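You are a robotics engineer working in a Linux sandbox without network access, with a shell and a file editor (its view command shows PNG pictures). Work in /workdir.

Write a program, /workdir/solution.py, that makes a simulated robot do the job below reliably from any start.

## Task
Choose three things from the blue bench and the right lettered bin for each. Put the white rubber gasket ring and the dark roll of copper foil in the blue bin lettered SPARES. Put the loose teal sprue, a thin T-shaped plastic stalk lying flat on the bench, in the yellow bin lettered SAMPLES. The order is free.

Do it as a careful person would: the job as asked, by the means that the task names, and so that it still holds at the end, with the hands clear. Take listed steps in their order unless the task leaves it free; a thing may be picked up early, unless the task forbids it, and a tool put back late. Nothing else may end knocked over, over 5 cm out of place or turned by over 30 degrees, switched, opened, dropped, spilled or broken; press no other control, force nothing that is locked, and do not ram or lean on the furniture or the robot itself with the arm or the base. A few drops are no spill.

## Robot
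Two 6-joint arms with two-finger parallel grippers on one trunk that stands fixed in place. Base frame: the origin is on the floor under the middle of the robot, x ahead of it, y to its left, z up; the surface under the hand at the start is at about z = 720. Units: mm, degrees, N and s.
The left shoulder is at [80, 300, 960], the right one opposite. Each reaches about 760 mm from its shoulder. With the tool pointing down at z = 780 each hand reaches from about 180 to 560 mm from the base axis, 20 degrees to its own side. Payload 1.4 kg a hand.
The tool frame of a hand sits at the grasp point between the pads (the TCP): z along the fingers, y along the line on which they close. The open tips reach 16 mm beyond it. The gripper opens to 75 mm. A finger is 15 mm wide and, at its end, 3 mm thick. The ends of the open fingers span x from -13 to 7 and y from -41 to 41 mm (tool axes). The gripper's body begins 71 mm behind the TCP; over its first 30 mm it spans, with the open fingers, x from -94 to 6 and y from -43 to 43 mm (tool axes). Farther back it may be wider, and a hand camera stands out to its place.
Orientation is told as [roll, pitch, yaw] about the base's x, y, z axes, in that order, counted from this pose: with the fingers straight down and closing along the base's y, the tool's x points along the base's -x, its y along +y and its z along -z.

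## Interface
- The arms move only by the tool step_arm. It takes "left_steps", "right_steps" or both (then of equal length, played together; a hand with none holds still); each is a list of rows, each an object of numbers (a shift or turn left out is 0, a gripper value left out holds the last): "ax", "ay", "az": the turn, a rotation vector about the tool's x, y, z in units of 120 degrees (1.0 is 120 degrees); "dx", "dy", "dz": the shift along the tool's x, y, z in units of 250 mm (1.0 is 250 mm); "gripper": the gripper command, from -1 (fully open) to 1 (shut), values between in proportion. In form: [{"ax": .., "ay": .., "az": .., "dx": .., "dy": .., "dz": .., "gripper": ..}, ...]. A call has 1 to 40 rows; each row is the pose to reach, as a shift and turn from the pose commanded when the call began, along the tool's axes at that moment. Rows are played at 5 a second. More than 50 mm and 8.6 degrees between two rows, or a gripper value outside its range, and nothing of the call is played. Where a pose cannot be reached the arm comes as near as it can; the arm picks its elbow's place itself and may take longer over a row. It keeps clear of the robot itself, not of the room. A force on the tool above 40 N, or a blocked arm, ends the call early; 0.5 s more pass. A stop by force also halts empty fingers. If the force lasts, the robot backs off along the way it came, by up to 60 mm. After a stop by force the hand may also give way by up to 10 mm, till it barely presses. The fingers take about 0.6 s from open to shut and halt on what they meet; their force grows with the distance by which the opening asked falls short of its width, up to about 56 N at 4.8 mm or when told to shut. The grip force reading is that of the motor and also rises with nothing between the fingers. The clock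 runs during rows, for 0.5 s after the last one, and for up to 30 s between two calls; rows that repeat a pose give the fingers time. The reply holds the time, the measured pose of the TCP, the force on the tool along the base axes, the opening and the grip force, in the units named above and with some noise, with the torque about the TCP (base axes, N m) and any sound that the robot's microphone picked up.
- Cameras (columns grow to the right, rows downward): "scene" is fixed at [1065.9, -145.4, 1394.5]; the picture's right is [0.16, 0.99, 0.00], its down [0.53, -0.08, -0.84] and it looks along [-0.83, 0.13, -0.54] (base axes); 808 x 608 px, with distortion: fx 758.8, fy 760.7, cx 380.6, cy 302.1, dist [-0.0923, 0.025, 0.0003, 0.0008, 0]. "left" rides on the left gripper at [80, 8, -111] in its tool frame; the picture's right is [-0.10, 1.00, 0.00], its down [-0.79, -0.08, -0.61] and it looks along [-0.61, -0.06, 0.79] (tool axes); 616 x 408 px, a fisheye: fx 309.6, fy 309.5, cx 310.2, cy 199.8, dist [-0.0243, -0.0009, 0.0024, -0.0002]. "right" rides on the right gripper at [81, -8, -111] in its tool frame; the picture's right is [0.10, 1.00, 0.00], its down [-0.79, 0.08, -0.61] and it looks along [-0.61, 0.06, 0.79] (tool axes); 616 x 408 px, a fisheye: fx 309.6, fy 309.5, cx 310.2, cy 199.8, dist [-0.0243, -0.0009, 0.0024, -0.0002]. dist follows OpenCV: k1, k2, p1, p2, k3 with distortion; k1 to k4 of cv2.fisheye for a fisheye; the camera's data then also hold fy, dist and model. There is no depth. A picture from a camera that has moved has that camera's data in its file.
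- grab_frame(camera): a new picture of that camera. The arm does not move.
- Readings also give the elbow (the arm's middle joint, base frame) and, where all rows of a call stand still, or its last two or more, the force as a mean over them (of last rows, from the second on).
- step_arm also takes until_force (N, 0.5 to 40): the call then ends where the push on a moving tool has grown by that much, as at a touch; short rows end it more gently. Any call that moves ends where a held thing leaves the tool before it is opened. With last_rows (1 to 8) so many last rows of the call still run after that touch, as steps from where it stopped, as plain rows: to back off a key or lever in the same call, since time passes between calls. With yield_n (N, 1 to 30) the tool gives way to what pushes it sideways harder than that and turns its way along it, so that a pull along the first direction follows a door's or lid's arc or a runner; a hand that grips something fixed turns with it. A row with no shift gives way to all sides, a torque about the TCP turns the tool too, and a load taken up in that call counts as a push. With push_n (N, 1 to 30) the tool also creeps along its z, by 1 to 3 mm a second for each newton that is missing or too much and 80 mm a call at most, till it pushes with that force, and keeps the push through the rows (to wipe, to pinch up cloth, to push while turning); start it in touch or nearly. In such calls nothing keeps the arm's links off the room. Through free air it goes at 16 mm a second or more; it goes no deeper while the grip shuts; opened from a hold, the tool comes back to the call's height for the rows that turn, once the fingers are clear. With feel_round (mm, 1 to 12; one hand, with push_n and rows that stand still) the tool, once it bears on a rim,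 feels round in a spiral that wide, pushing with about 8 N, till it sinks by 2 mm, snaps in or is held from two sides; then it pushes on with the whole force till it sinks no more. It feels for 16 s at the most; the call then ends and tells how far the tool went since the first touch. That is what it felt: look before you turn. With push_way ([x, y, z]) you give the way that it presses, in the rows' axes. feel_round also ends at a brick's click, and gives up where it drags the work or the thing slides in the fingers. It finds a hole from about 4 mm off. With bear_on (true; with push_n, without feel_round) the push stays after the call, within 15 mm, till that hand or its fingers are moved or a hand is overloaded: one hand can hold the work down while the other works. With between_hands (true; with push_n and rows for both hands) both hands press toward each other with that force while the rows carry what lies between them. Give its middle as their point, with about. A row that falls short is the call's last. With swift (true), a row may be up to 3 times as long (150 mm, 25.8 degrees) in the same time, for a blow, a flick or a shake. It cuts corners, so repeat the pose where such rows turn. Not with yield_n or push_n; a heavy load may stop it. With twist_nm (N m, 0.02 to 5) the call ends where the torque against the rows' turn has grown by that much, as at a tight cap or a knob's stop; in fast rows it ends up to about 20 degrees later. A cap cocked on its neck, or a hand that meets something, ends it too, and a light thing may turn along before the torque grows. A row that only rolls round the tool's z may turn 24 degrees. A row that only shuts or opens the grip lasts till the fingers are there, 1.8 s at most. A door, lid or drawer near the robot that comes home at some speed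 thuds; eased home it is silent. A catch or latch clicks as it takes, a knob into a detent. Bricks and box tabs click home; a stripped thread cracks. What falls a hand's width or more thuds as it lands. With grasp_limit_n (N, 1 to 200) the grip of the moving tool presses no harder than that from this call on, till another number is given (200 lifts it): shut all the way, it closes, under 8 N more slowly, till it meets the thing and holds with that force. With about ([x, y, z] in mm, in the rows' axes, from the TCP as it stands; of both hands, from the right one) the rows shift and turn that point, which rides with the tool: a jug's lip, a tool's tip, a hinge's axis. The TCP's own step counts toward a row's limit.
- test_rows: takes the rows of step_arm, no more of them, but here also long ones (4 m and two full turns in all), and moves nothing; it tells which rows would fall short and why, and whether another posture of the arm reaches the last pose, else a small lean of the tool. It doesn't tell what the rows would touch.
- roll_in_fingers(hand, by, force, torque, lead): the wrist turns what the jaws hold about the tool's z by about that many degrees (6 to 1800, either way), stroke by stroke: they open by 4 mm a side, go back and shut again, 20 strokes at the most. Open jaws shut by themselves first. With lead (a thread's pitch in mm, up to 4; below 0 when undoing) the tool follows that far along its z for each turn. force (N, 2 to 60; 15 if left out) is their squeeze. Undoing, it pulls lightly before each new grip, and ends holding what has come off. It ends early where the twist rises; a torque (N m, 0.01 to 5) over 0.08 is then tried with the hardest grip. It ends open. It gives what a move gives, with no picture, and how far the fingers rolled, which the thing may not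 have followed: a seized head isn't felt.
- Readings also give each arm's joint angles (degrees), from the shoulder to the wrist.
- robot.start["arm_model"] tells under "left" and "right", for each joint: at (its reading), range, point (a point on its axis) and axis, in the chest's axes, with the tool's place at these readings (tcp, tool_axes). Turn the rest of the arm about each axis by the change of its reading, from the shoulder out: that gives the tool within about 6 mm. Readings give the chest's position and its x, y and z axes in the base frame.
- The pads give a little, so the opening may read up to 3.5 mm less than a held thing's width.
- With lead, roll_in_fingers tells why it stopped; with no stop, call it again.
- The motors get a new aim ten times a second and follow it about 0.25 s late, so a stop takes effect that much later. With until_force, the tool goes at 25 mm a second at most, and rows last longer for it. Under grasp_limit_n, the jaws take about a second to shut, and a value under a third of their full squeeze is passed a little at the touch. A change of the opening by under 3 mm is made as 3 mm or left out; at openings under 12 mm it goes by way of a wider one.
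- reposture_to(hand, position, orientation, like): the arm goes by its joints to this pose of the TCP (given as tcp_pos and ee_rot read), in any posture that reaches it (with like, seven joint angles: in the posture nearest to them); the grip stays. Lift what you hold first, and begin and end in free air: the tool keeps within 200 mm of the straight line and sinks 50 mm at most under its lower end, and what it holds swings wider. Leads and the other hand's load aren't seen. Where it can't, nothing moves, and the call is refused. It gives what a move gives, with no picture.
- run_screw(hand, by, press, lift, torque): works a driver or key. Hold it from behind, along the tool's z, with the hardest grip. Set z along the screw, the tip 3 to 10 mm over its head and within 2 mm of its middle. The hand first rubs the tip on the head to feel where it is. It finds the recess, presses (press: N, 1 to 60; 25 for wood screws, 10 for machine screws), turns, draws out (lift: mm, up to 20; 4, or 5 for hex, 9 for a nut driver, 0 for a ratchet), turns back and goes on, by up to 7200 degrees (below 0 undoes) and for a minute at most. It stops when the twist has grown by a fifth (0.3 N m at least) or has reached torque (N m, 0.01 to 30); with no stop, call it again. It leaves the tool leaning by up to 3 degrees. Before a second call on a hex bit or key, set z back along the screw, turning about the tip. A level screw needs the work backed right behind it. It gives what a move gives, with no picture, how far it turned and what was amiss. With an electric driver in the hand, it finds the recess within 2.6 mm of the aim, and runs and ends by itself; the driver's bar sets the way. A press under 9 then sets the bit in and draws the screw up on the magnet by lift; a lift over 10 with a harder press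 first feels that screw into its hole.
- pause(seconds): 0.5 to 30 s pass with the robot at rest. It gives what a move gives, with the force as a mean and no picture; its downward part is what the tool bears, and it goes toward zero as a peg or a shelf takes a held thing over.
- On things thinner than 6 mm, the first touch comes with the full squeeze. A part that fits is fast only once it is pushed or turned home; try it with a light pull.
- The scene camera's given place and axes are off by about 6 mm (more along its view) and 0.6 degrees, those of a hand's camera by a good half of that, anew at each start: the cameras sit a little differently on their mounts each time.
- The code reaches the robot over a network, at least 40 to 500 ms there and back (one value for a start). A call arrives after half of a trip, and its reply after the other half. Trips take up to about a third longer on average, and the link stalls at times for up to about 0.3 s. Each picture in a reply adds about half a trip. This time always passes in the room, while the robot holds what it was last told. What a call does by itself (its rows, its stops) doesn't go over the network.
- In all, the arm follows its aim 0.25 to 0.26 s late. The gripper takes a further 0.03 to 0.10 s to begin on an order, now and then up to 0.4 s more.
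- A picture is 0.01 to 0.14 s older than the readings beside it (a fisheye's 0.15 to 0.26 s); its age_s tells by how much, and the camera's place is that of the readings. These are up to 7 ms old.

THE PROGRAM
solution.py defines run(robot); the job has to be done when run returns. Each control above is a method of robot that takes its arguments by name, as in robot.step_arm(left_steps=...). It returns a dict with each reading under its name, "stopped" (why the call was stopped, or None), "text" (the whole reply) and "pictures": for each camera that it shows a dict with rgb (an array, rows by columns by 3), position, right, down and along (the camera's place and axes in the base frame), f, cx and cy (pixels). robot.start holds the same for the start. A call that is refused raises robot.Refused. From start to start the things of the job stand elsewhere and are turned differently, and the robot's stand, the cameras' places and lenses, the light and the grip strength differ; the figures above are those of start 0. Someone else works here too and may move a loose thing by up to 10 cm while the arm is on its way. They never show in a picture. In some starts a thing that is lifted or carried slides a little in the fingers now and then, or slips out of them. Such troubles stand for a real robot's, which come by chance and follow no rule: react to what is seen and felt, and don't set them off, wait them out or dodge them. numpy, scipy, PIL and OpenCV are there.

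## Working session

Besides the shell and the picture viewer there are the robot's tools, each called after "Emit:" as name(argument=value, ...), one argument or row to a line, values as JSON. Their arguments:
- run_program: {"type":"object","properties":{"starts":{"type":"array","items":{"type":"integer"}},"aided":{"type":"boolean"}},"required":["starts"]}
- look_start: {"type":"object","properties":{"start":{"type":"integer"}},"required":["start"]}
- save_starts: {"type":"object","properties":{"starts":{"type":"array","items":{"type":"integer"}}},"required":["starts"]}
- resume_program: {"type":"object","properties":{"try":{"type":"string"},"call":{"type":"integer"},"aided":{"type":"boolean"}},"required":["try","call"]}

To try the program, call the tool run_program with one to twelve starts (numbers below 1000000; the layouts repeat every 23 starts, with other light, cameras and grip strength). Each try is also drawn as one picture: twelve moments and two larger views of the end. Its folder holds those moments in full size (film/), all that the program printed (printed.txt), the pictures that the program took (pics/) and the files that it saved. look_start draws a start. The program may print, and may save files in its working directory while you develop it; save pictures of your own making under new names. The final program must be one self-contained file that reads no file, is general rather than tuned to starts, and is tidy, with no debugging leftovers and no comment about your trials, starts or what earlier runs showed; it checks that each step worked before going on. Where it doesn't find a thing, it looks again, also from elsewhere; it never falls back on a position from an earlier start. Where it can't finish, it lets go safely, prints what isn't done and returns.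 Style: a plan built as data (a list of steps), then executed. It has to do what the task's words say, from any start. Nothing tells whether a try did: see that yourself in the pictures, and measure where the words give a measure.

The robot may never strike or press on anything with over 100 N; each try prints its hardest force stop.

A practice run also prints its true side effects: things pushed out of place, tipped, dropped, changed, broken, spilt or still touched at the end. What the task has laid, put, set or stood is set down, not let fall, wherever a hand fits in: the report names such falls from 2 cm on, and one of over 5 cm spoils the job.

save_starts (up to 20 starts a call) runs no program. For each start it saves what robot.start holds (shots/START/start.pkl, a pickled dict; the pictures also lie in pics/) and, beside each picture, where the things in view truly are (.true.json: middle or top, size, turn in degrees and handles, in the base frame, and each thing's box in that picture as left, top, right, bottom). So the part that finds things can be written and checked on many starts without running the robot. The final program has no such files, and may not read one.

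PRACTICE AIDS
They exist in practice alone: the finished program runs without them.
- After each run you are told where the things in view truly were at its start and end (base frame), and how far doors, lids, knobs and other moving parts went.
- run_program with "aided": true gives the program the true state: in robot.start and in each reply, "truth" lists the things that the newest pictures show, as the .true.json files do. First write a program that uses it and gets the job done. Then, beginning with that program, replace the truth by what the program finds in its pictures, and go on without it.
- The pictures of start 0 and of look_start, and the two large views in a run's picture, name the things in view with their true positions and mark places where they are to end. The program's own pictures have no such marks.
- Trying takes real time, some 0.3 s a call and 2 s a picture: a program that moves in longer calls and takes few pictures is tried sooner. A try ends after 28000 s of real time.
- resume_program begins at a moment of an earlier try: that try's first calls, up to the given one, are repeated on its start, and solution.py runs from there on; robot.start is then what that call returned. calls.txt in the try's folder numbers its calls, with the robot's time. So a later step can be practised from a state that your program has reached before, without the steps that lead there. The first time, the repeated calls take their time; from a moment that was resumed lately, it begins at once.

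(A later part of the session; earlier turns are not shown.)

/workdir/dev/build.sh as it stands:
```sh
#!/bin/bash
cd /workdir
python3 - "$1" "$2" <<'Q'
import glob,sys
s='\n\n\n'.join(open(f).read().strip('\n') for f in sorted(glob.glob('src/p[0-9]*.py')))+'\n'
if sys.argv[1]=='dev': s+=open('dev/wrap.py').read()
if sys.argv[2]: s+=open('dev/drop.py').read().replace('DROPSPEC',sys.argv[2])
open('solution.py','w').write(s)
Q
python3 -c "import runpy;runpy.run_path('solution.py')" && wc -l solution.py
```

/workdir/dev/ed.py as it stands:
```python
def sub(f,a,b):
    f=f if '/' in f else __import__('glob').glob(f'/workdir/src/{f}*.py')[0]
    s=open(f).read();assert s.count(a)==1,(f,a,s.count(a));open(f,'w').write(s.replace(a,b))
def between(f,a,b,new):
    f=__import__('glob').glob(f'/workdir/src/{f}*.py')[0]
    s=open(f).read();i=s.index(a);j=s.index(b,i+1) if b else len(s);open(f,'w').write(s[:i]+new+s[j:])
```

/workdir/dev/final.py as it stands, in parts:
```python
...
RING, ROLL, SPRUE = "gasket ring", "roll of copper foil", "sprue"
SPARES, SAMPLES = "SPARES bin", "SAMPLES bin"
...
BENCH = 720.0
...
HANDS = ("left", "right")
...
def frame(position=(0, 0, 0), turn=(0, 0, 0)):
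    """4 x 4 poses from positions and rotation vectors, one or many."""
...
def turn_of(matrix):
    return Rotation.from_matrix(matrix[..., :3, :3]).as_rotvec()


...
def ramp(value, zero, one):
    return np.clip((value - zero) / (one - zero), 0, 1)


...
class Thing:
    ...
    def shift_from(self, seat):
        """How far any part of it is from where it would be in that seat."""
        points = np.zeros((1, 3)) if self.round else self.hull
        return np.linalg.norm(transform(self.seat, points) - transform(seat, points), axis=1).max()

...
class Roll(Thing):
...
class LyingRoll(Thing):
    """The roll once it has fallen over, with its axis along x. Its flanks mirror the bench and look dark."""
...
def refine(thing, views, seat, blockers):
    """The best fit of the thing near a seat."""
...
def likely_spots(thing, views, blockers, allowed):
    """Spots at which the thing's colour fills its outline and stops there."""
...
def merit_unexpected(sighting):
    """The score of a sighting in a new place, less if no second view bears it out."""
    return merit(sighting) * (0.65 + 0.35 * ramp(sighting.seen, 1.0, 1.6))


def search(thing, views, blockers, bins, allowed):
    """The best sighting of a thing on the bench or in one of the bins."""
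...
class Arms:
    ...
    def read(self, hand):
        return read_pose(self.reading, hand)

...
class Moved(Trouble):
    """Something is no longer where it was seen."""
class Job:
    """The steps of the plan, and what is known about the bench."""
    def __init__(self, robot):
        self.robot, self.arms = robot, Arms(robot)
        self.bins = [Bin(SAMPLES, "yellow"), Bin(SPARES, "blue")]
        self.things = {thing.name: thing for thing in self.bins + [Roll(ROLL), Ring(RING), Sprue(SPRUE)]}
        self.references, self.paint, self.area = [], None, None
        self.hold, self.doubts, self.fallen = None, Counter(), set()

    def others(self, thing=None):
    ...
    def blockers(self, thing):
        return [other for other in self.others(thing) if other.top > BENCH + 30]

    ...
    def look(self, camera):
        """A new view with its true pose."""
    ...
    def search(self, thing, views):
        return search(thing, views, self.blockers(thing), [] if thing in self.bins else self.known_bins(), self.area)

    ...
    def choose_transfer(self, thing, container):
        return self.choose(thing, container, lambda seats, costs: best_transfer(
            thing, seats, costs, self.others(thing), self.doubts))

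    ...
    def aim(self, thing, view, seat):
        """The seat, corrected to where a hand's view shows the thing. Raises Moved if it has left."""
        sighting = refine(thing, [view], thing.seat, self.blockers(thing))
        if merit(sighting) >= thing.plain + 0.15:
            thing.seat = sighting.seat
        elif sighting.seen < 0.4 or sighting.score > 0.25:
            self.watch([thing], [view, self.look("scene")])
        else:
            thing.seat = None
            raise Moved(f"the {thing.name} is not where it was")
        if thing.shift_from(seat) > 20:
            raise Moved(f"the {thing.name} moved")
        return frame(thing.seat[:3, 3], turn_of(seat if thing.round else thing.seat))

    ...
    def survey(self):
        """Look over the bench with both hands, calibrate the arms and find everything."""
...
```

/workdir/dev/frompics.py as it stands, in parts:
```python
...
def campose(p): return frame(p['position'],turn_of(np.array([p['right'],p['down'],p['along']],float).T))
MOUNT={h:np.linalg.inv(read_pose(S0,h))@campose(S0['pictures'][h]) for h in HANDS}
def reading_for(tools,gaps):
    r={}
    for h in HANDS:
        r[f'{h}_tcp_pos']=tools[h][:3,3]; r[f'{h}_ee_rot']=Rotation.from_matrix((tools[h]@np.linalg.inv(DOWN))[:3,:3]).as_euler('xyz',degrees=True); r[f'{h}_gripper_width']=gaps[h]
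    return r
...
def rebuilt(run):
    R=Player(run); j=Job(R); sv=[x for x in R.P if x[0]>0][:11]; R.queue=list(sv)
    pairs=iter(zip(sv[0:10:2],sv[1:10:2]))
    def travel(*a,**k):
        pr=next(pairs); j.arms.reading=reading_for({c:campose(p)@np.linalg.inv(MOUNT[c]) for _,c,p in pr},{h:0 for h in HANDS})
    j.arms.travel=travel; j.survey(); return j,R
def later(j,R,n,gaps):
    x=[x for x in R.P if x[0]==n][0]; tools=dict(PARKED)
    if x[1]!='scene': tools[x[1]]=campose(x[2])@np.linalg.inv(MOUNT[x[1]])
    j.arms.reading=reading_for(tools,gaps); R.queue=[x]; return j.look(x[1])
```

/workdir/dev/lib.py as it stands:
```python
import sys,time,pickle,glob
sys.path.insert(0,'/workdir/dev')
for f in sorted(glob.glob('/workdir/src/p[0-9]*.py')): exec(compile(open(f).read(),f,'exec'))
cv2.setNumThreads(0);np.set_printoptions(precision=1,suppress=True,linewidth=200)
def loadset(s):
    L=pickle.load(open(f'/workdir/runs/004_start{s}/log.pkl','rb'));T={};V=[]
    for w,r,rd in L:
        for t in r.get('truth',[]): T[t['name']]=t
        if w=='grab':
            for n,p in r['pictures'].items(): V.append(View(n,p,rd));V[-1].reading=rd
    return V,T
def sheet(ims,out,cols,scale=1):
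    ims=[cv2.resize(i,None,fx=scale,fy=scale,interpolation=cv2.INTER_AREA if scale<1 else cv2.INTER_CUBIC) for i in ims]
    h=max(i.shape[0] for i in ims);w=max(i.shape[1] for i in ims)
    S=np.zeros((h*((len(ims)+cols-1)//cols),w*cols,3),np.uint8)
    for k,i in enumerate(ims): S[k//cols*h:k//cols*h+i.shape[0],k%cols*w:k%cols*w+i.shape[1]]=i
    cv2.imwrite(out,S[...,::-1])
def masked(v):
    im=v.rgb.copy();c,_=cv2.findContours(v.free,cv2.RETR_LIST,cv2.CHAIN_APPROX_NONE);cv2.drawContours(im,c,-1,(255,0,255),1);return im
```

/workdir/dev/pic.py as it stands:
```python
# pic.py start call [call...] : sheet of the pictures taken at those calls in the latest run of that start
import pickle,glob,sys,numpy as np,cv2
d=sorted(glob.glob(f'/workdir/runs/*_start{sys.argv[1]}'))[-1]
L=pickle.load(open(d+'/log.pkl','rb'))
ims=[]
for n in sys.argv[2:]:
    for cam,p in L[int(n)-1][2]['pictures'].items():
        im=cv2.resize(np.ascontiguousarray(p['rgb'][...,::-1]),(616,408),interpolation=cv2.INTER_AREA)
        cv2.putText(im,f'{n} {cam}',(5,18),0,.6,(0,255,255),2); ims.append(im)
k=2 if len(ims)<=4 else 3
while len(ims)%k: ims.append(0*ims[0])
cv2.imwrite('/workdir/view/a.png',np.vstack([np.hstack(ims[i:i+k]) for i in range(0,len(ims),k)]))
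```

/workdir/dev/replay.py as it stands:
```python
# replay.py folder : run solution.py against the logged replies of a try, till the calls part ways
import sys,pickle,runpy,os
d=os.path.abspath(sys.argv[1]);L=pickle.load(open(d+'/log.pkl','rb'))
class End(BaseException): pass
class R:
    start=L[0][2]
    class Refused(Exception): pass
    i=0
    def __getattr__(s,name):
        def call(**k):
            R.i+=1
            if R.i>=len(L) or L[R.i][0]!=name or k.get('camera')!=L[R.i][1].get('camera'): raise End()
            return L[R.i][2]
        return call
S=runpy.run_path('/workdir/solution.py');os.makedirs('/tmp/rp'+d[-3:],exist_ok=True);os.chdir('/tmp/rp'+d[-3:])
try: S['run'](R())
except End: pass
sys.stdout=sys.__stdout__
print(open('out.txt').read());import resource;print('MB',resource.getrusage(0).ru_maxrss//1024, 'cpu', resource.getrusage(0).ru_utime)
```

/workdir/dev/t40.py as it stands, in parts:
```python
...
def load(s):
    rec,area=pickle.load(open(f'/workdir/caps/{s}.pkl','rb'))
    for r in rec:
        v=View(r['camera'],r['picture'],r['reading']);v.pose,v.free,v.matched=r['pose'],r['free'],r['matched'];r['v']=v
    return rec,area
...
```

View /workdir/view/a.png

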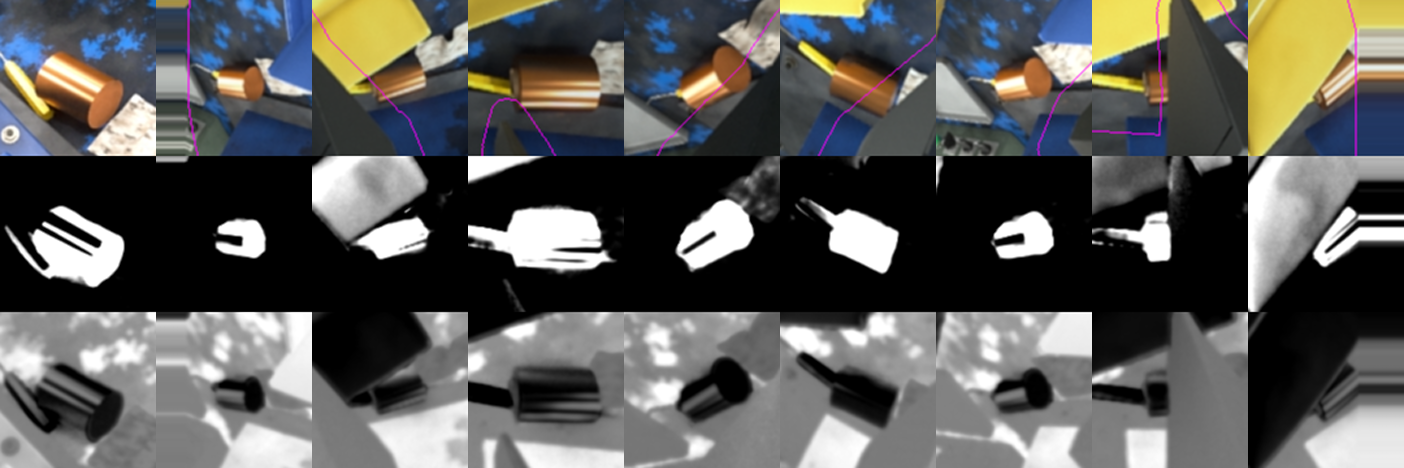

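```bash
cd /workdir && cat > dev/t49.py <<'E'
exec(open('/workdir/dev/frompics.py').read())
j,R=rebuilt('033_start2049')
j.things[ROLL].seat=None
V=[later(j,R,n,{h:75 for h in HANDS}) for n in (97,98,99,101,105,108,112,116,120,124,128,132,136)]
L=LyingRoll(ROLL);B=j.blockers(L)
for close in (0,5,9):
    for v in V:
        v.maps.setdefault('b0',v.maps['brown'])
        v.maps['brown']=cv2.morphologyEx(v.maps['b0'],cv2.MORPH_CLOSE,np.ones((close,close),np.uint8)) if close else v.maps['b0']
    for k in (3,4,13):
        sp=likely_spots(L,V[:k],B,j.area)[:2]
        print('close',close,'views',k,[f'{s[0]:.0f},{s[1]:.0f},{np.degrees(s[2]):.0f}' for s in sp])
        for s in sp[:1]:
            out=[]
            for d in (0,45,90,135):
                q=refine(L,V[:k],frame(np.r_[s[:2],BENCH],(s[2]+np.radians(d))*Z),B)
                out.append(f'{merit_unexpected(q):.2f}@{q.seat[0,3]:.0f},{q.seat[1,3]:.0f},{np.degrees(turn_of(q.seat)[2])%180:.0f}')
            print('     ',*out)
L.seat=frame((713,-153,720),np.radians(100)*Z);j.things[ROLL]=L
try: print(j.choose_transfer(L,j.things[SPARES])[:3])
except Trouble as t: print(t)
E
python3 dev/t49.py
```

```text
close 0 views 3 ['531,-220,132', '561,-244,24']
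      0.19@523,-222,136 0.05@521,-217,10 0.14@518,-206,38 0.04@520,-225,95
close 0 views 4 ['534,-220,132', '612,-352,36']
      0.10@527,-220,137 0.08@525,-219,179 0.12@513,-212,41 0.09@529,-218,89
close 0 views 13 ['615,-337,120', '534,-217,132']
      0.20@625,-315,128 0.10@633,-330,161 0.10@611,-341,24 0.05@622,-348,80
close 5 views 3 ['531,-220,132', '561,-244,24']
      0.19@523,-222,136 0.05@521,-217,10 0.14@518,-206,38 0.04@520,-225,95
close 5 views 4 ['534,-220,132', '612,-352,36']
      0.10@527,-220,137 0.08@525,-219,179 0.12@513,-212,41 0.09@529,-219,89
close 5 views 13 ['615,-337,120', '534,-217,132']
      0.20@625,-315,128 0.10@633,-330,161 0.10@610,-341,24 0.05@622,-348,80
close 9 views 3 ['732,-163,0', '531,-220,132']
      0.35@730,-168,0 0.30@737,-149,54 0.62@722,-141,100 0.48@727,-138,122
close 9 views 4 ['534,-220,132', '714,-124,36']
      0.10@527,-220,137 0.08@525,-219,179 0.12@513,-211,41 0.09@529,-219,89
close 9 views 13 ['615,-337,120', '534,-217,132']
      0.20@625,-315,128 0.11@633,-330,161 0.10@611,-341,24 0.05@622,-349,80
no hand can take the roll of copper foil to the SPARES bin
```

```bash
cd /workdir && python3 dev/t40.py "pass" 225 226 228 > /tmp/before.txt 2>&1; cp -r src dev/src_9aac863b
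python3 - <<'E'
import sys; sys.path.insert(0,'/workdir/dev')
from ed import sub
sub('p2','''    glare = ramp(red, 160, 200) * ramp(red / (blue + 1), 0.68, 0.76)
''','''    glare = ramp(red, 160, 200) * ramp(red / (blue + 1), 0.68, 0.76)
    brown = (ramp((red - blue) / (red + blue + 12), 0.04, 0.18) * ramp(green / (red + 1), 0.92, 0.82)
             * np.maximum(ramp((green - blue) / (green + 15), 0.45, 0.3), ramp(warmth, 0.76, 0.68)))
''')
sub('p2','''        "brown": ramp((red - blue) / (red + blue + 12), 0.04, 0.18) * ramp(green / (red + 1), 0.92, 0.82),
''','''        "brown": cv2.morphologyEx(brown, cv2.MORPH_CLOSE, np.ones((7, 7), np.uint8)),  # across streaks of glare
''')
sub('p3','''    strides = (3, 1.6, 0.8, 0.5)  # the steps by which it is fitted
''','''    strides = (3, 1.6, 0.8, 0.5)  # the steps by which it is fitted
    lookalikes = (180,)   # turns, in degrees, that a rough look cannot tell from none
''')
sub('p3','''    flat, jaws = False, Roll.jaws
''','''    flat, jaws, lookalikes = False, Roll.jaws, (45, 90, 135)
''')
sub('p3','''    return spots + [spot + np.pi * Z for spot in spots[:3] if not thing.round]
''','''    return spots + [spot + np.radians(turn) * Z for spot in spots[:3] for turn in thing.lookalikes if not thing.round]
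''')
E
python3 dev/t40.py "pass" 225 226 228 > /tmp/after.txt 2>&1; paste -d'|' <(cut -c1-75 /tmp/before.txt) <(cut -c1-75 /tmp/after.txt) | sed 's/  */ /g; s/search //g; s/LyingRoll/L/g; s/Roll/R/g' ; python3 dev/t48.py | tail -6
```

```text
225 [310.0, 327.0, 762.0] -59.0 0 [21, 22, 27, 30, 35, 36, 46, 49, 50, 54, |225 [310.0, 327.0, 762.0] -59.0 0 [21, 22, 27, 30, 35, 36, 46, 49, 50, 54, 
 ['l', 's', 'l'] R 0.54 off3 L 0.23 off55| ['l', 's', 'l'] R 0.54 off3 L 0.28 off58
 ['l', 'l', 's'] R 0.54 off3 L 0.20 off59| ['l', 'l', 's'] R 0.54 off3 L 0.25 off58
 ['l', 'l', 's'] R 0.86 off4 L 0.22 off66| ['l', 'l', 's'] R 0.86 off4 L 0.36 off13
225 [307.0, 297.0, 750.0] -8.0 90 [66, 67, 68, 70, 72, 74, 77, 80, 83, 86, |225 [307.0, 297.0, 750.0] -8.0 90 [66, 67, 68, 70, 72, 74, 77, 80, 83, 86, 
 s0.70(-5,-2,4) l0.82(-3,2,-1) r0.79(-2,6,-2) l0.85(-4,3,1) l0.64(-4,4,| s0.74(-5,-1,3) l0.86(-3,2,-1) r0.79(-3,5,-2) l0.90(-3,3,2) l0.67(-4,4,
 ['s', 'l', 'r'] R 0.22 off313 L 0.73 off4| ['s', 'l', 'r'] R 0.22 off313 L 0.78 off4
 ['l', 'l', 'l'] R 0.33 off350 L 0.20 off375| ['l', 'l', 'l'] R 0.33 off350 L 0.16 off377
 ['r', 'l', 'r'] R 0.25 off90 L 0.49 off11| ['r', 'l', 'r'] R 0.25 off90 L 0.51 off4
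225 [309.0, 295.0, 750.0] -10.0 90 [105, 106, 107, 109, 111, 113, 116, 119,|225 [309.0, 295.0, 750.0] -10.0 90 [105, 106, 107, 109, 111, 113, 116, 119,
 s0.63(-5,0,0) l0.78(-3,4,-2) r0.75(-3,6,-2) l0.82(-4,3,1) l0.60(-4,5,-| s0.69(-5,1,1) l0.83(-3,4,-2) r0.78(-3,5,-1) l0.88(-4,3,1) l0.63(-3,5,-
 ['s', 'l', 'r'] R 0.24 off315 L 0.69 off5| ['s', 'l', 'r'] R 0.24 off315 L 0.75 off5
 ['l', 'l', 'l'] R 0.30 off349 L 0.21 off371| ['l', 'l', 'l'] R 0.30 off349 L 0.14 off206
 ['r', 'l', 'r'] R 0.25 off37 L 0.48 off9| ['r', 'l', 'r'] R 0.25 off37 L 0.50 off8
225 [259.0, 609.0, 754.0] -135.0 90 [154, 157, 158, 163, 166, 170, 171, 181|225 [259.0, 609.0, 754.0] -135.0 90 [154, 157, 158, 163, 166, 170, 171, 181
 l0.65(-2,2,-0) s0.90(-2,2,1) s0.90(-2,2,1) s0.90(-2,2,1) l0.53(-5,-0,0| l0.65(-2,2,-0) s0.90(-2,2,1) s0.90(-2,2,1) s0.90(-2,2,1) l0.57(-4,2,0)
 ['l', 'l', 's'] R 0.18 off227 L 0.72 off3| ['l', 'l', 's'] R 0.18 off227 L 0.72 off3
 ['l', 'l', 'l'] R 0.21 off594 L 0.12 off640| ['l', 'l', 'l'] R 0.21 off594 L 0.05 off654
 ['s', 'l', 'l'] R 0.24 off228 L 0.56 off3| ['s', 'l', 'l'] R 0.24 off228 L 0.56 off3
226 [463.0, -7.0, 762.0] 74.0 0 [21, 22, 27, 30, 34, 35, 45, 47, 48, 50, 51|226 [463.0, -7.0, 762.0] 74.0 0 [21, 22, 27, 30, 34, 35, 45, 47, 48, 50, 51
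 ['l', 's', 'l'] R 0.51 off6 L 0.38 off20| ['l', 's', 'l'] R 0.51 off6 L 0.43 off22
 ['l', 'l', 's'] R 0.52 off6 L 0.41 off23| ['l', 'l', 's'] R 0.52 off6 L 0.43 off22
 ['l', 'l', 's'] R 0.52 off6 L 0.41 off23| ['l', 'l', 's'] R 0.52 off6 L 0.43 off22
226 [445.0, -9.0, 750.0] 100.0 90 [67, 68, 69, 71, 72, 76, 78, 79]|226 [445.0, -9.0, 750.0] 100.0 90 [67, 68, 69, 71, 72, 76, 78, 79]
 s0.64(-7,-2,-1) l0.65(-5,-3,-2) r0.69(-6,-4,6) l0.74(-5,4,1) s0.64(-7,| s0.74(-7,-1,-1) l0.66(-5,-3,-1) r0.71(-6,-2,9) l0.84(-5,2,-2) s0.75(-7
 ['s', 'l', 'r'] R 0.30 off617 L 0.65 off7| ['s', 'l', 'r'] R 0.30 off617 L 0.69 off6
 ['l', 's', 'l'] R 0.26 off318 L 0.61 off7| ['l', 's', 'l'] R 0.26 off318 L 0.74 off6
 ['l', 's'] R 0.27 off318 L 0.61 off6| ['l', 's'] R 0.27 off318 L 0.62 off6
226 [578.0, 292.0, 754.0] 162.0 90 [96, 100, 101, 106, 109, 113, 114, 124, |226 [578.0, 292.0, 754.0] 162.0 90 [96, 100, 101, 106, 109, 113, 114, 124, 
 l0.62(-13,12,-2) r0.74(-9,12,-6) l0.62(-12,10,3) l0.60(-11,9,2)| l0.62(-13,12,-2) r0.74(-9,12,-6) l0.63(-11,11,-0) l0.64(-11,11,-2)
 ['l', 'r', 's'] R 0.28 off821 L 0.60 off17| ['l', 'r', 's'] R 0.28 off821 L 0.59 off17
 ['r', 'r', 'r'] R 0.16 off439 L 0.12 off492| ['r', 'r', 'r'] R 0.16 off439 L 0.19 off702
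 ['s', 'r', 'l'] R 0.26 off246 L 0.38 off14| ['s', 'r', 'l'] R 0.26 off246 L 0.40 off14
228 [514.0, -23.0, 762.0] 45.0 0 [22, 23, 28, 32, 36, 37, 47, 50, 51, 55, 5|228 [514.0, -23.0, 762.0] 45.0 0 [22, 23, 28, 32, 36, 37, 47, 50, 51, 55, 5
 ['l', 's', 'l'] R 0.54 off10 L 0.36 off21| ['l', 's', 'l'] R 0.54 off10 L 0.38 off20
 ['l', 'l', 's'] R 0.57 off10 L 0.40 off22| ['l', 'l', 's'] R 0.57 off10 L 0.40 off22
 ['l', 'l', 's'] R 0.66 off11 L 0.37 off21| ['l', 'l', 's'] R 0.66 off11 L 0.38 off20
228 [490.0, -2.0, 750.0] 73.0 90 [67, 68, 69, 71, 72, 76, 78]|228 [490.0, -2.0, 750.0] 73.0 90 [67, 68, 69, 71, 72, 76, 78]
 s0.87(-10,-2,1) r0.72(-9,-2,5) s0.87(-10,-2,1) l0.75(-9,-1,-2) l0.75(-| s0.87(-10,-2,1) r0.77(-9,-2,5) s0.87(-10,-2,1) l0.79(-9,-2,-1) l0.75(-
 ['s', 'l', 'r'] R 0.17 off199 L 0.79 off10| ['s', 'l', 'r'] R 0.17 off199 L 0.82 off10
 ['l', 's', 'l'] R 0.37 off15 L 0.78 off9| ['l', 's', 'l'] R 0.37 off15 L 0.83 off9
 ['l'] R 0.23 off44 L 0.49 off10| ['l'] R 0.23 off44 L 0.48 off10
228 [439.0, 174.0, 754.0] 69.0 90 [95, 99, 100, 102, 103, 108, 111, 115, 11|228 [439.0, 174.0, 754.0] 69.0 90 [95, 99, 100, 102, 103, 108, 111, 115, 11
 s0.71(-10,-1,1) s0.71(-10,-1,1) s0.72(-10,-1,1) l0.70(-8,1,-2) l0.73(-| s0.71(-10,-1,1) s0.71(-10,-1,1) s0.72(-10,-1,1) l0.70(-8,1,-2) l0.73(-
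 ['l', 'r', 's'] R 0.23 off261 L 0.70 off11| ['l', 'r', 's'] R 0.23 off261 L 0.72 off10
 ['r', 's', 'r'] R 0.23 off261 L 0.55 off11| ['r', 's', 'r'] R 0.23 off261 L 0.56 off11
 ['r', 'r', 's'] R 0.25 off561 L 0.44 off9| ['r', 'r', 's'] R 0.25 off561 L 0.44 off9
area 3 0.56 0.56/2.42 [ 722.9 -140.6  720. ]
area 4 0.52 0.52/3.27 [ 721.2 -140.7  720. ]
area 13 0.55 0.55/6.15 [ 720.3 -140.5  720. ]
all 3 0.54 0.54/2.38 [ 722.9 -138.1  720. ]
all 4 0.52 0.52/3.27 [ 721.2 -140.7  720. ]
all 13 0.55 0.55/6.15 [ 720.3 -140.5  720. ]
```

```bash
cd /workdir
cat > dev/t50.py <<'E'
# standing roll seen from the first survey views + scene: Roll against LyingRoll merit
exec(open('/workdir/dev/frompics.py').read())
runs=[os.path.basename(d) for d in sorted(glob.glob('/workdir/runs/03[123]_*'))+sorted(glob.glob('/workdir/runs/027_*'))][int(sys.argv[1])::2]
for run in runs:
    try:
        j,R=rebuilt(run)
    except Exception as e: print(run,'ERR',repr(e)[:60]); continue
    home=j.things[ROLL].seat; j.things[ROLL].seat=None; out=[]
    for V in ([j.references[0]]+j.references[-2:],):
        ps=[x for x in R.P if x[0]>0]; V=[later(j,R,ps[k][0],{h:0 for h in HANDS}) for k in (0,1)]+[later(j,R,0,{h:75 for h in HANDS}) if False else None]
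        x=ps[10]; tools={c:campose(p)@np.linalg.inv(MOUNT[c]) for _,c,p in ps[8:10]}; j.arms.reading=reading_for(tools,{h:0 for h in HANDS}); R.queue=[x]; V[2]=j.look('scene')
        for T in (Roll(ROLL),LyingRoll(ROLL)):
            q=j.search(T,V); out.append((merit_unexpected(q),-1 if q.seat is None else np.linalg.norm(q.seat[:2,3]-home[:2,3])))
    print(f'{run[-4:]}:{out[0][0]:.2f}/{out[1][0]:.2f}'+('' if out[0][1]<12 else f'(off{out[0][1]:.0f})')+('!!' if out[1][0]>out[0][0] else ''),end=' ',flush=True)
E
(timeout 560 python3 dev/t50.py 0 > /tmp/m0.txt 2>&1 & timeout 560 python3 dev/t50.py 1 > /tmp/m1.txt 2>&1; wait); tail -c 900 /tmp/m0.txt; echo; tail -c 900 /tmp/m1.txt
```

```text
2030:0.61/0.35 2032:0.60/0.31 2034:0.55/0.34 2036:0.73/0.33 2038:0.64/0.23 2040:0.61/0.37 2043:0.65/0.37 
2031:0.68/0.35 2033:0.71/0.33 2035:0.69/0.35 2037:0.70/0.26 2039:0.69/0.34 2041:0.61/0.27 2044:0.62/0.27 
```

```bash
cd /workdir && cat dev/drop.py && dev/build.sh dev && python3 dev/replay.py runs/022_start2003 | tail -2; dev/build.sh dev "ROLL, (1,2,2)"
```

```text
# ---- development: make a held thing fall once
_DROP_THING, _DROP_CALLS = DROPSPEC
_drop = {'left': 1, 'count': 0, 'rng': None}
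_grasp = Job.grasp
def _grasped(self, hold):
    _grasp(self, hold)
    if hold.thing.name == _DROP_THING and _drop['left']:
        _drop['rng'] = np.random.default_rng(int(self.robot.start['pictures']['scene']['rgb'].sum()))
        _drop.update(hold=hold, count=int(_drop['rng'].choice(_DROP_CALLS)))
Job.grasp = _grasped
def _step_arm(s, **k):
    call = _Spy.__getattr__(s, 'step_arm')
    key = _drop['count'] and _drop['hold'].hand + '_steps'
    if key in k:
        _drop['count'] -= 1
        if not _drop['count']:
            _drop['left'] = 0
            if _DROP_CALLS == (1,):
                tool = read_pose(_log[-1][2], key[:-6]); yaw = _drop['rng'].uniform(-0.9, 0.9)
                lean = np.arcsin(-tool[2, 0])
                path = [tool, nudged(tool, 60 * Z), nudged(tool, 60 * Z, yaw * Z) @ frame(turn=-0.85 * Y)]
                local = np.linalg.inv(tool) @ filled_in(path, 20)
                k[key] = [dict(zip(("dx", "dy", "dz", "ax", "ay", "az"), row)) for row in np.c_[local[:, :3, 3] / 250, turn_of(local) / np.radians(120)].tolist()]
                call(**k); k[key] = [{'dx': 0}] * 4
            rows = k[key]; n = int(_drop['rng'].integers(max(len(rows) // 3, 1), len(rows)))
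            jaws = _drop['hold'].thing.jaws
            rows = [dict(r) for r in rows[:n + 1]]
            for r in rows[max(n - 2, 0):]: r['gripper'] = 1 - min(jaws.most + 4, 75) / 37.5
            call(**{key: rows})
            r = dict(call(**{key: [{'gripper': 1 - jaws.shut / 37.5}] * 5}))
            r['stopped'] = 'stopped by a made slip'
            _say('   MADE SLIP')
            return r
    return call(**k)
_Spy.step_arm = _step_arm
1561 solution.py

MB 412 cpu 91.450976
1598 solution.py
```

Emit:
run_program(
  starts=[253,256,259,262,265,268],
  aided=true,
)

```text
start 253: the program ran to its end; ended at 254 s after 106 calls; force stops 0; side effects: foil roll was dropped, not set down; roll of copper foil was let fall 20 cm into its place; picture: runs/034_start253/film.png
truly, at the start (base frame, mm): gasket ring middle [355.0, 365.0, 723.0]; spares bin middle [456.0, 198.0, 782.0], turned 90.0 degrees; roll of copper foil middle [488.0, -74.0, 762.0], turned -141.0 degrees; plastic sprue middle [339.0, -67.0, 723.0], turned -90.0 degrees; sample bin middle [412.0, -252.0, 782.0], turned -101.0 degrees; gasket pick middle [607.0, -252.0, 728.0], turned -86.0 degrees; gasket tray middle [665.0, -480.0, 731.0], turned -90.0 degrees; white rag middle [595.0, -38.0, 724.0], its own corners [[608.0, 44.0, 728.0], [652.0, -101.0, 722.0], [568.0, -110.0, 724.0], [533.0, 12.0, 723.0]], 91% lying open; power switch of the foil press middle [784.0, -395.0, 785.0], turned to 90.0 degrees (shut 0.0, open 90.0); heat switch of the foil press middle [784.0, -465.0, 785.0], turned to 90.0 degrees (shut 0.0, open 90.0)
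truly, at the end (base frame, mm): gasket ring middle [405.0, 194.0, 727.0]; spares bin middle [455.0, 201.0, 782.0], turned 89.0 degrees; roll of copper foil middle [393.0, 242.0, 754.0], turned -91.0 degrees; plastic sprue middle [401.0, -249.0, 727.0], turned -101.0 degrees; sample bin middle [412.0, -252.0, 782.0], turned -101.0 degrees; gasket pick middle [607.0, -252.0, 728.0], turned -86.0 degrees
truly, parts that move: power switch of the foil press turns from 0 (shut) to 90 (open) degrees: 90 at the start, 90 to 90 on the way, 90 at the end; heat switch of the foil press turns from 0 (shut) to 90 (open) degrees: 90 at the start, 90 to 90 on the way, 90 at the end; heated die of the foil press slides from 0 (shut) to 56 (open) mm: -0 at the start, -0 to -0 on the way, -0 at the end; dwell switch of the foil press turns from 0 (shut) to 90 (open) degrees: 0 at the start, 0 to 0 on the way, 0 at the end; stamp button of the foil press slides from 0 (shut) to 6 (open) mm: -0 at the start, -0 to -0 on the way, -0 at the end
Trying again, as a move was stopped by a made slip
Not done: stow roll of copper foil SPARES bin: no hand can take the roll of copper foil to the SPARES bin
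Not done: confirm roll of copper foil SPARES bin: no hand can take the roll of copper foil to the SPARES bin

start 256: the program ran to its end; ended at 306 s after 133 calls; force stops 0; side effects: none; picture: runs/034_start256/film.png
truly, at the start (base frame, mm): gasket ring middle [405.0, 365.0, 723.0]; spares bin middle [446.0, 198.0, 782.0], turned -165.0 degrees; roll of copper foil middle [537.0, 1.0, 762.0], turned 154.0 degrees; plastic sprue middle [389.0, -67.0, 723.0], turned -90.0 degrees; sample bin middle [470.0, -337.0, 782.0], turned -106.0 degrees; gasket pick middle [657.0, -252.0, 728.0], turned -86.0 degrees; white rag middle [645.0, -38.0, 724.0], its own corners [[658.0, 44.0, 728.0], [702.0, -101.0, 722.0], [618.0, -110.0, 724.0], [583.0, 12.0, 723.0]], 91% lying open; gasket tray middle [715.0, -480.0, 731.0], turned -90.0 degrees
truly, at the end (base frame, mm): gasket ring middle [413.0, 249.0, 727.0]; spares bin middle [446.0, 198.0, 782.0], turned -165.0 degrees; roll of copper foil middle [473.0, 192.0, 766.0], turned 169.0 degrees; plastic sprue middle [459.0, -333.0, 727.0], turned -106.0 degrees; sample bin middle [470.0, -337.0, 782.0], turned -106.0 degrees
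truly, parts that move: power switch of the foil press turns from 0 (shut) to 90 (open) degrees: 90 at the start, 90 to 90 on the way, 90 at the end; heat switch of the foil press turns from 0 (shut) to 90 (open) degrees: 90 at the start, 90 to 90 on the way, 90 at the end; dwell switch of the foil press turns from 0 (shut) to 90 (open) degrees: 0 at the start, 0 to 0 on the way, 0 at the end; heated die of the foil press slides from 0 (shut) to 56 (open) mm: -0 at the start, -0 to -0 on the way, -0 at the end
Trying again, as the left hand was stopped by a made slip

start 259: the program ran to its end; ended at 354 s after 137 calls; force stops 0; side effects: none; picture: runs/034_start259/film.png
truly, at the start (base frame, mm): gasket ring middle [355.0, 365.0, 723.0]; spares bin middle [465.0, 187.0, 782.0], turned 110.0 degrees; roll of copper foil middle [450.0, 20.0, 762.0], turned -169.0 degrees; plastic sprue middle [339.0, -67.0, 723.0], turned -90.0 degrees; sample bin middle [420.0, -368.0, 782.0], turned -20.0 degrees; gasket pick middle [607.0, -252.0, 728.0], turned -86.0 degrees; gasket tray middle [665.0, -480.0, 731.0], turned -90.0 degrees; white rag middle [595.0, -38.0, 724.0], its own corners [[608.0, 44.0, 728.0], [652.0, -101.0, 722.0], [568.0, -110.0, 724.0], [533.0, 12.0, 723.0]], 91% lying open; power switch of the foil press middle [784.0, -395.0, 785.0], turned to 90.0 degrees (shut 0.0, open 90.0); heat switch of the foil press middle [784.0, -465.0, 785.0], turned to 90.0 degrees (shut 0.0, open 90.0)
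truly, at the end (base frame, mm): gasket ring middle [466.0, 162.0, 727.0]; spares bin middle [517.0, 177.0, 782.0], turned 111.0 degrees; roll of copper foil middle [562.0, 184.0, 766.0], turned 167.0 degrees; plastic sprue middle [415.0, -376.0, 727.0], turned -20.0 degrees; sample bin middle [420.0, -368.0, 782.0], turned -20.0 degrees
truly, parts that move: power switch of the foil press turns from 0 (shut) to 90 (open) degrees: 90 at the start, 90 to 90 on the way, 90 at the end; heat switch of the foil press turns from 0 (shut) to 90 (open) degrees: 90 at the start, 90 to 90 on the way, 90 at the end; heated die of the foil press slides from 0 (shut) to 56 (open) mm: -0 at the start, -0 to -0 on the way, -0 at the end; dwell switch of the foil press turns from 0 (shut) to 90 (open) degrees: 0 at the start, 0 to 0 on the way, 0 at the end; stamp button of the foil press slides from 0 (shut) to 6 (open) mm: -0 at the start, -0 to -0 on the way, -0 at the end
Trying again, as the SPARES bin moved
Trying again, as a move was stopped by a made slip

start 262: the program ran to its end; ended at 301 s after 135 calls; force stops 0; side effects: none; picture: runs/034_start262/film.png
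truly, at the start (base frame, mm): gasket ring middle [355.0, 365.0, 723.0]; spares bin middle [555.0, 224.0, 782.0], turned 160.0 degrees; roll of copper foil middle [457.0, 19.0, 762.0], turned 52.0 degrees; plastic sprue middle [339.0, -67.0, 723.0], turned -90.0 degrees; sample bin middle [405.0, -236.0, 782.0], turned 64.0 degrees; gasket pick middle [607.0, -252.0, 728.0], turned -86.0 degrees; gasket tray middle [665.0, -480.0, 731.0], turned -90.0 degrees; white rag middle [595.0, -38.0, 724.0], its own corners [[608.0, 44.0, 728.0], [652.0, -101.0, 722.0], [568.0, -110.0, 724.0], [533.0, 12.0, 723.0]], 91% lying open; power switch of the foil press middle [784.0, -395.0, 785.0], turned to 90.0 degrees (shut 0.0, open 90.0); heat switch of the foil press middle [784.0, -465.0, 785.0], turned to 90.0 degrees (shut 0.0, open 90.0)
truly, at the end (base frame, mm): gasket ring middle [552.0, 169.0, 727.0]; spares bin middle [554.0, 224.0, 782.0], turned 160.0 degrees; roll of copper foil middle [573.0, 254.0, 766.0], turned -27.0 degrees; plastic sprue middle [385.0, -238.0, 727.0], turned -116.0 degrees; sample bin middle [405.0, -236.0, 782.0], turned 64.0 degrees; gasket pick middle [607.0, -252.0, 728.0], turned -86.0 degrees
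truly, parts that move: power switch of the foil press turns from 0 (shut) to 90 (open) degrees: 90 at the start, 90 to 90 on the way, 90 at the end; heat switch of the foil press turns from 0 (shut) to 90 (open) degrees: 90 at the start, 90 to 90 on the way, 90 at the end; dwell switch of the foil press turns from 0 (shut) to 90 (open) degrees: 0 at the start, 0 to 0 on the way, 0 at the end; heated die of the foil press slides from 0 (shut) to 56 (open) mm: -0 at the start, -0 to -0 on the way, -0 at the end; stamp button of the foil press slides from 0 (shut) to 6 (open) mm: -0 at the start, -0 to -0 on the way, -0 at the end
Trying again, as a move was stopped by a made slip

start 265: the program ran to its end; ended at 300 s after 134 calls; force stops 0; side effects: none; picture: runs/034_start265/film.png
truly, at the start (base frame, mm): gasket ring middle [455.0, 415.0, 723.0]; spares bin middle [500.0, 245.0, 782.0], turned 72.0 degrees; roll of copper foil middle [563.0, -16.0, 762.0], turned 93.0 degrees; plastic sprue middle [439.0, -17.0, 723.0], turned -90.0 degrees; sample bin middle [467.0, -261.0, 782.0], turned -172.0 degrees; gasket pick middle [707.0, -202.0, 728.0], turned -86.0 degrees; gasket tray middle [765.0, -430.0, 731.0], turned -90.0 degrees
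truly, at the end (base frame, mm): gasket ring middle [450.0, 243.0, 727.0]; spares bin middle [500.0, 245.0, 782.0], turned 72.0 degrees; roll of copper foil middle [548.0, 243.0, 766.0], turned -165.0 degrees; plastic sprue middle [464.0, -251.0, 727.0], turned -173.0 degrees; sample bin middle [467.0, -261.0, 782.0], turned -172.0 degrees
truly, parts that move: heated die of the foil press slides from 0 (shut) to 56 (open) mm: -0 at the start, -0 to -0 on the way, -0 at the end; power switch of the foil press turns from 0 (shut) to 90 (open) degrees: 90 at the start, 90 to 90 on the way, 90 at the end; heat switch of the foil press turns from 0 (shut) to 90 (open) degrees: 90 at the start, 90 to 90 on the way, 90 at the end
Trying again, as the left hand was stopped by a made slip

start 268: the program ran to its end; ended at 1080 s after 390 calls; force stops 0; side effects: foil roll was dropped, not set down; roll of copper foil was let fall 18 cm into its place; picture: runs/034_start268/film.png
truly, at the start (base frame, mm): gasket ring middle [405.0, 365.0, 723.0]; spares bin middle [461.0, 241.0, 782.0], turned -98.0 degrees; roll of copper foil middle [526.0, 1.0, 762.0], turned -45.0 degrees; plastic sprue middle [389.0, -67.0, 723.0], turned -90.0 degrees; sample bin middle [417.0, -246.0, 782.0], turned -174.0 degrees; gasket pick middle [657.0, -252.0, 728.0], turned -86.0 degrees; white rag middle [645.0, -38.0, 724.0], its own corners [[658.0, 44.0, 728.0], [702.0, -101.0, 722.0], [618.0, -110.0, 724.0], [583.0, 12.0, 723.0]], 91% lying open; gasket tray middle [715.0, -480.0, 731.0], turned -90.0 degrees
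truly, at the end (base frame, mm): gasket ring middle [404.0, 232.0, 727.0]; spares bin middle [460.0, 244.0, 782.0], turned -97.0 degrees; roll of copper foil middle [491.0, 277.0, 766.0], turned 11.0 degrees; sample bin middle [417.0, -246.0, 782.0], turned -174.0 degrees
truly, parts that move: power switch of the foil press turns from 0 (shut) to 90 (open) degrees: 90 at the start, 90 to 90 on the way, 90 at the end; heat switch of the foil press turns from 0 (shut) to 90 (open) degrees: 90 at the start, 90 to 90 on the way, 90 at the end; dwell switch of the foil press turns from 0 (shut) to 90 (open) degrees: 0 at the start, 0 to 0 on the way, 0 at the end; heated die of the foil press slides from 0 (shut) to 56 (open) mm: -0 at the start, -0 to -0 on the way, -0 at the end
Trying again, as a move was stopped by a made slip
Trying again, as the roll of copper foil is not where it was
Trying again, as the roll of copper foil is not where it was
Trying again, as the roll of copper foil is not where it was
Trying again, as the roll of copper foil is not where it was
Trying again, as the roll of copper foil is not where it was
Trying again, as the roll of copper foil is not where it was
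Trying again, as the roll of copper foil is not where it was
Trying again, as the roll of copper foil is not where it was
Trying again, as the roll of copper foil is not where it was
Trying again, as the roll of copper foil is not where it was
Trying again, as the roll of copper foil is not where it was
Trying again, as the roll of copper foil is not where it was
Trying again, as the roll of copper foil is not where it was
Trying again, as the roll of copper foil is not where it was
Trying again, as the roll of copper foil is not where it was
Trying again, as the roll of copper foil is not where it was
Trying again, as the roll of copper foil is not where it was
Trying again, as the roll of copper foil is not where it was
Trying again, as the roll of copper foil is not where it was
```

```bash
cd /workdir; sed -n '/MADE SLIP/,$p' runs/034_start268/out.txt | grep -v " miss \| lag" | cut -c1-150 | head -36
```

```text
   MADE SLIP
Trying again, as a move was stopped by a made slip
 66   view left ok surprise at tcp [-0.2 -0.5  0.3 -0.2  0.  -0.1] chi 1
 67   view right ok surprise at tcp [ 0.3 -0.7  0.1 -0.1 -0.1 -0.2] chi 1
      search roll of copper foil 3 0.61/1.88 [484.9 278.8 724.    0. ]
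      search roll of copper foil 3 0.40/0.85 [ 535.5  275.2  724.  -130.6]
   PLAN roll of copper foil left cost 55 lean 30 tilt 0 from [484.9 276.2 792.5] to [477.8 257.  792.5] seat [478.1 259.5 724.   82.8]
 69   view left ok surprise at tcp [ 1.7 -1.1  0.7 -0.2 -0.4 -0.1] chi 1
      refine SAMPLES bin ['l', 's'] 0.77/1.00 [ 410.7 -245.   720.   -83.6] shift [-1.5  0.1  0.   0.3]
      refine SPARES bin ['l', 's'] 0.83/1.28 [455.  246.1 720.   -6.5] shift [-0.8  3.9  0.   0.7]
      refine roll of copper foil ['l'] 0.68/0.46 [484.9 280.9 724.    0. ] shift [0. 2. 0. 0.]
 74   view left UNMATCHED surprise at tcp [0. 0. 0. 0. 0. 0.] chi 0
      refine roll of copper foil ['l'] 0.28/0.96 [484.5 282.8 724.    0. ] shift [-0.4  2.   0.   0. ]
      refine roll of copper foil ['s'] 0.00/0.02 [477.3 273.3 724.    0. ] shift [-7.6 -7.6  0.   0. ]
      search roll of copper foil 1 0.25/0.83 [701.6  25.1 720.    0. ]
 77   view left UNMATCHED surprise at tcp [0. 0. 0. 0. 0. 0.] chi 0
      refine roll of copper foil ['l'] 0.02/0.81 [486.6 284.7 724.    0. ] shift [1.7 3.8 0.  0. ]
Trying again, as the roll of copper foil is not where it was
 81   view left ok surprise at tcp [ 0.1  0.2  0.1  0.  -0.  -0. ] chi 0
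 82   view right ok surprise at tcp [-0.4 -0.1 -0.2  0.   0.1  0. ] chi 1
      search roll of copper foil 3 0.61/1.88 [484.8 278.9 724.    0. ]
      search roll of copper foil 3 0.41/0.85 [ 543.9  274.3  724.  -150.1]
   PLAN roll of copper foil left cost 55 lean 30 tilt 0 from [484.8 276.3 792.5] to [477.8 257.  792.5] seat [478.1 259.5 724.   82.8]
 84   view left ok surprise at tcp [-0.7  0.  -0.4 -0.   0.1  0. ] chi 1
      refine SAMPLES bin ['l', 's'] 0.77/1.00 [ 410.6 -245.   720.   -83.5] shift [-1.6  0.1  0.   0.3]
      refine SPARES bin ['l', 's'] 0.83/1.28 [455.3 246.1 720.   -6.5] shift [-0.5  4.   0.   0.7]
      refine roll of copper foil ['l'] 0.68/0.46 [485.  280.8 724.    0. ] shift [0.2 2.  0.  0. ]
 89   view left UNMATCHED surprise at tcp [0. 0. 0. 0. 0. 0.] chi 0
      refine roll of copper foil ['l'] 0.33/1.00 [483.9 282.6 724.    0. ] shift [-1.1  1.8  0.   0. ]
      refine roll of copper foil ['s'] 0.00/0.00 [485.  280.8 724.    0. ] shift [0. 0. 0. 0.]
      search roll of copper foil 1 0.26/0.83 [701.7  25.  720.    0. ]
 92   view left UNMATCHED surprise at tcp [0. 0. 0. 0. 0. 0.] chi 0
      refine roll of copper foil ['l'] 0.04/0.83 [484.3 284.  724.    0. ] shift [-0.7  3.2  0.   0. ]
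Trying again, as the roll of copper foil is not where it was
 96   view left ok surprise at tcp [-0.1  0.1  0.2  0.  -0.  -0. ] chi 0
 97   view right ok surprise at tcp [-0.1 -0.1 -0.1  0.   0.  -0. ] chi 0
```

```bash
cd /workdir && python3 dev/pic.py 268 69 74 77 && python3 - <<'E'
import cv2
im=cv2.imread('/workdir/view/a.png'); print(im.shape)
import numpy as np
h=408;w=616
out=np.hstack([im[:h,:w][:330,130:490],im[:h,w:][:330,130:490],im[h:,:w][:330,130:490]])
cv2.imwrite('/workdir/view/a.png',out)
E
```

```text
(816, 1232, 3)
```

View /workdir/view/a.png

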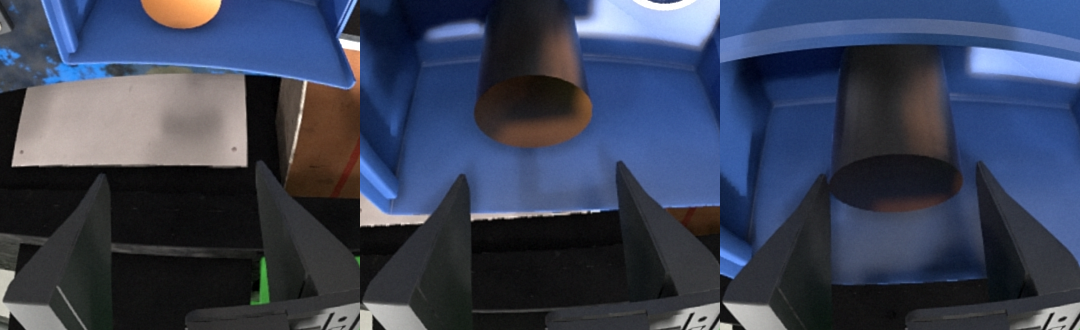

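```bash
cd /workdir
python3 - <<'E'
import sys; sys.path.insert(0,'/workdir/dev')
from ed import sub
sub('p6','''        self.hold, self.doubts, self.fallen = None, Counter(), set()
''','''        self.hold, self.doubts, self.fallen, self.missed = None, Counter(), set(), {}
''')
sub('p6','''        """The seat, corrected to where a hand's view shows the thing. Raises Moved if it has left."""
        sighting = refine(thing, [view], thing.seat, self.blockers(thing))
''','''        """The seat, corrected to where a hand's view shows the thing. Raises Moved if it has left.

        A thing that was missed from close by and then found in the same place again may have
        lost its colour in the hand's shadow, so its outline alone counts.
        """
        if thing in self.missed and thing.shift_from(self.missed[thing]) < 12:
            view.maps[thing.colour][:] = 1
        sighting = refine(thing, [view], thing.seat, self.blockers(thing))
''')
sub('p6','''            thing.seat = None
            raise Moved(f"the {thing.name} is not where it was")
''','''            self.missed[thing], thing.seat = thing.seat, None
            raise Moved(f"the {thing.name} is not where it was")
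''')
E
cat > dev/t51.py <<'E'
exec(open('/workdir/dev/lib.py').read())
L=pickle.load(open('/workdir/runs/034_start268/log.pkl','rb'))
src=open('/workdir/dev/replay.py').read(); print(src[:1500])
E
python3 dev/t51.py
```

```text
# replay.py folder : run solution.py against the logged replies of a try, till the calls part ways
import sys,pickle,runpy,os
d=os.path.abspath(sys.argv[1]);L=pickle.load(open(d+'/log.pkl','rb'))
class End(BaseException): pass
class R:
    start=L[0][2]
    class Refused(Exception): pass
    i=0
    def __getattr__(s,name):
        def call(**k):
            R.i+=1
            if R.i>=len(L) or L[R.i][0]!=name or k.get('camera')!=L[R.i][1].get('camera'): raise End()
            return L[R.i][2]
        return call
S=runpy.run_path('/workdir/solution.py');os.makedirs('/tmp/rp'+d[-3:],exist_ok=True);os.chdir('/tmp/rp'+d[-3:])
try: S['run'](R())
except End: pass
sys.stdout=sys.__stdout__
print(open('out.txt').read());import resource;print('MB',resource.getrusage(0).ru_maxrss//1024, 'cpu', resource.getrusage(0).ru_utime)
```

```bash
cd /workdir && cat > dev/t51.py <<'E'
exec(open('/workdir/dev/lib.py').read())
L=pickle.load(open('/workdir/runs/034_start268/log.pkl','rb'))
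class End(BaseException): pass
class R:
    start=L[0][2]; i=0
    class Refused(Exception): pass
    def __getattr__(s,name):
        def call(**k):
            R.i+=1
            if R.i>=79 or L[R.i][0]!=name: print('parted',R.i); raise End()
            return L[R.i][2]
        return call
# the made slip adds calls, so look at the close views directly with the poses that their readings give
j=Job(R()); j.survey()
for n in (69,74,77):
    rd=[x[2] for x in L[:n] if x[0]!='grab_frame'][-1]; j.arms.reading=rd
    j.robot=type('Q',(),{'grab_frame':lambda s,camera:L[n-1][2]})()
    v=j.look('left'); t=j.things[ROLL]; B=j.blockers(t); seat=frame((485,281,724))
    a=refine(t,[v],seat,B); v.maps[t.colour][:]=1; b=refine(t,[v],seat,B)
    print(n,v.matched,f'{a.score:.2f}',a.seat[:2,3],'outline alone',f'{b.score:.2f}/{b.seen:.2f}',b.seat[:2,3])
E
python3 dev/t51.py; dev/build.sh dev "ROLL, (1,2,2)"
```

```text
69 True 0.68 [485.  280.9] outline alone 0.69/0.46 [485.  281.3]
74 False 0.28 [484.8 283. ] outline alone 0.58/0.98 [485.6 282.5]
77 False 0.02 [486.9 284.8] outline alone 0.47/0.85 [485.4 283.1]
1604 solution.py
```

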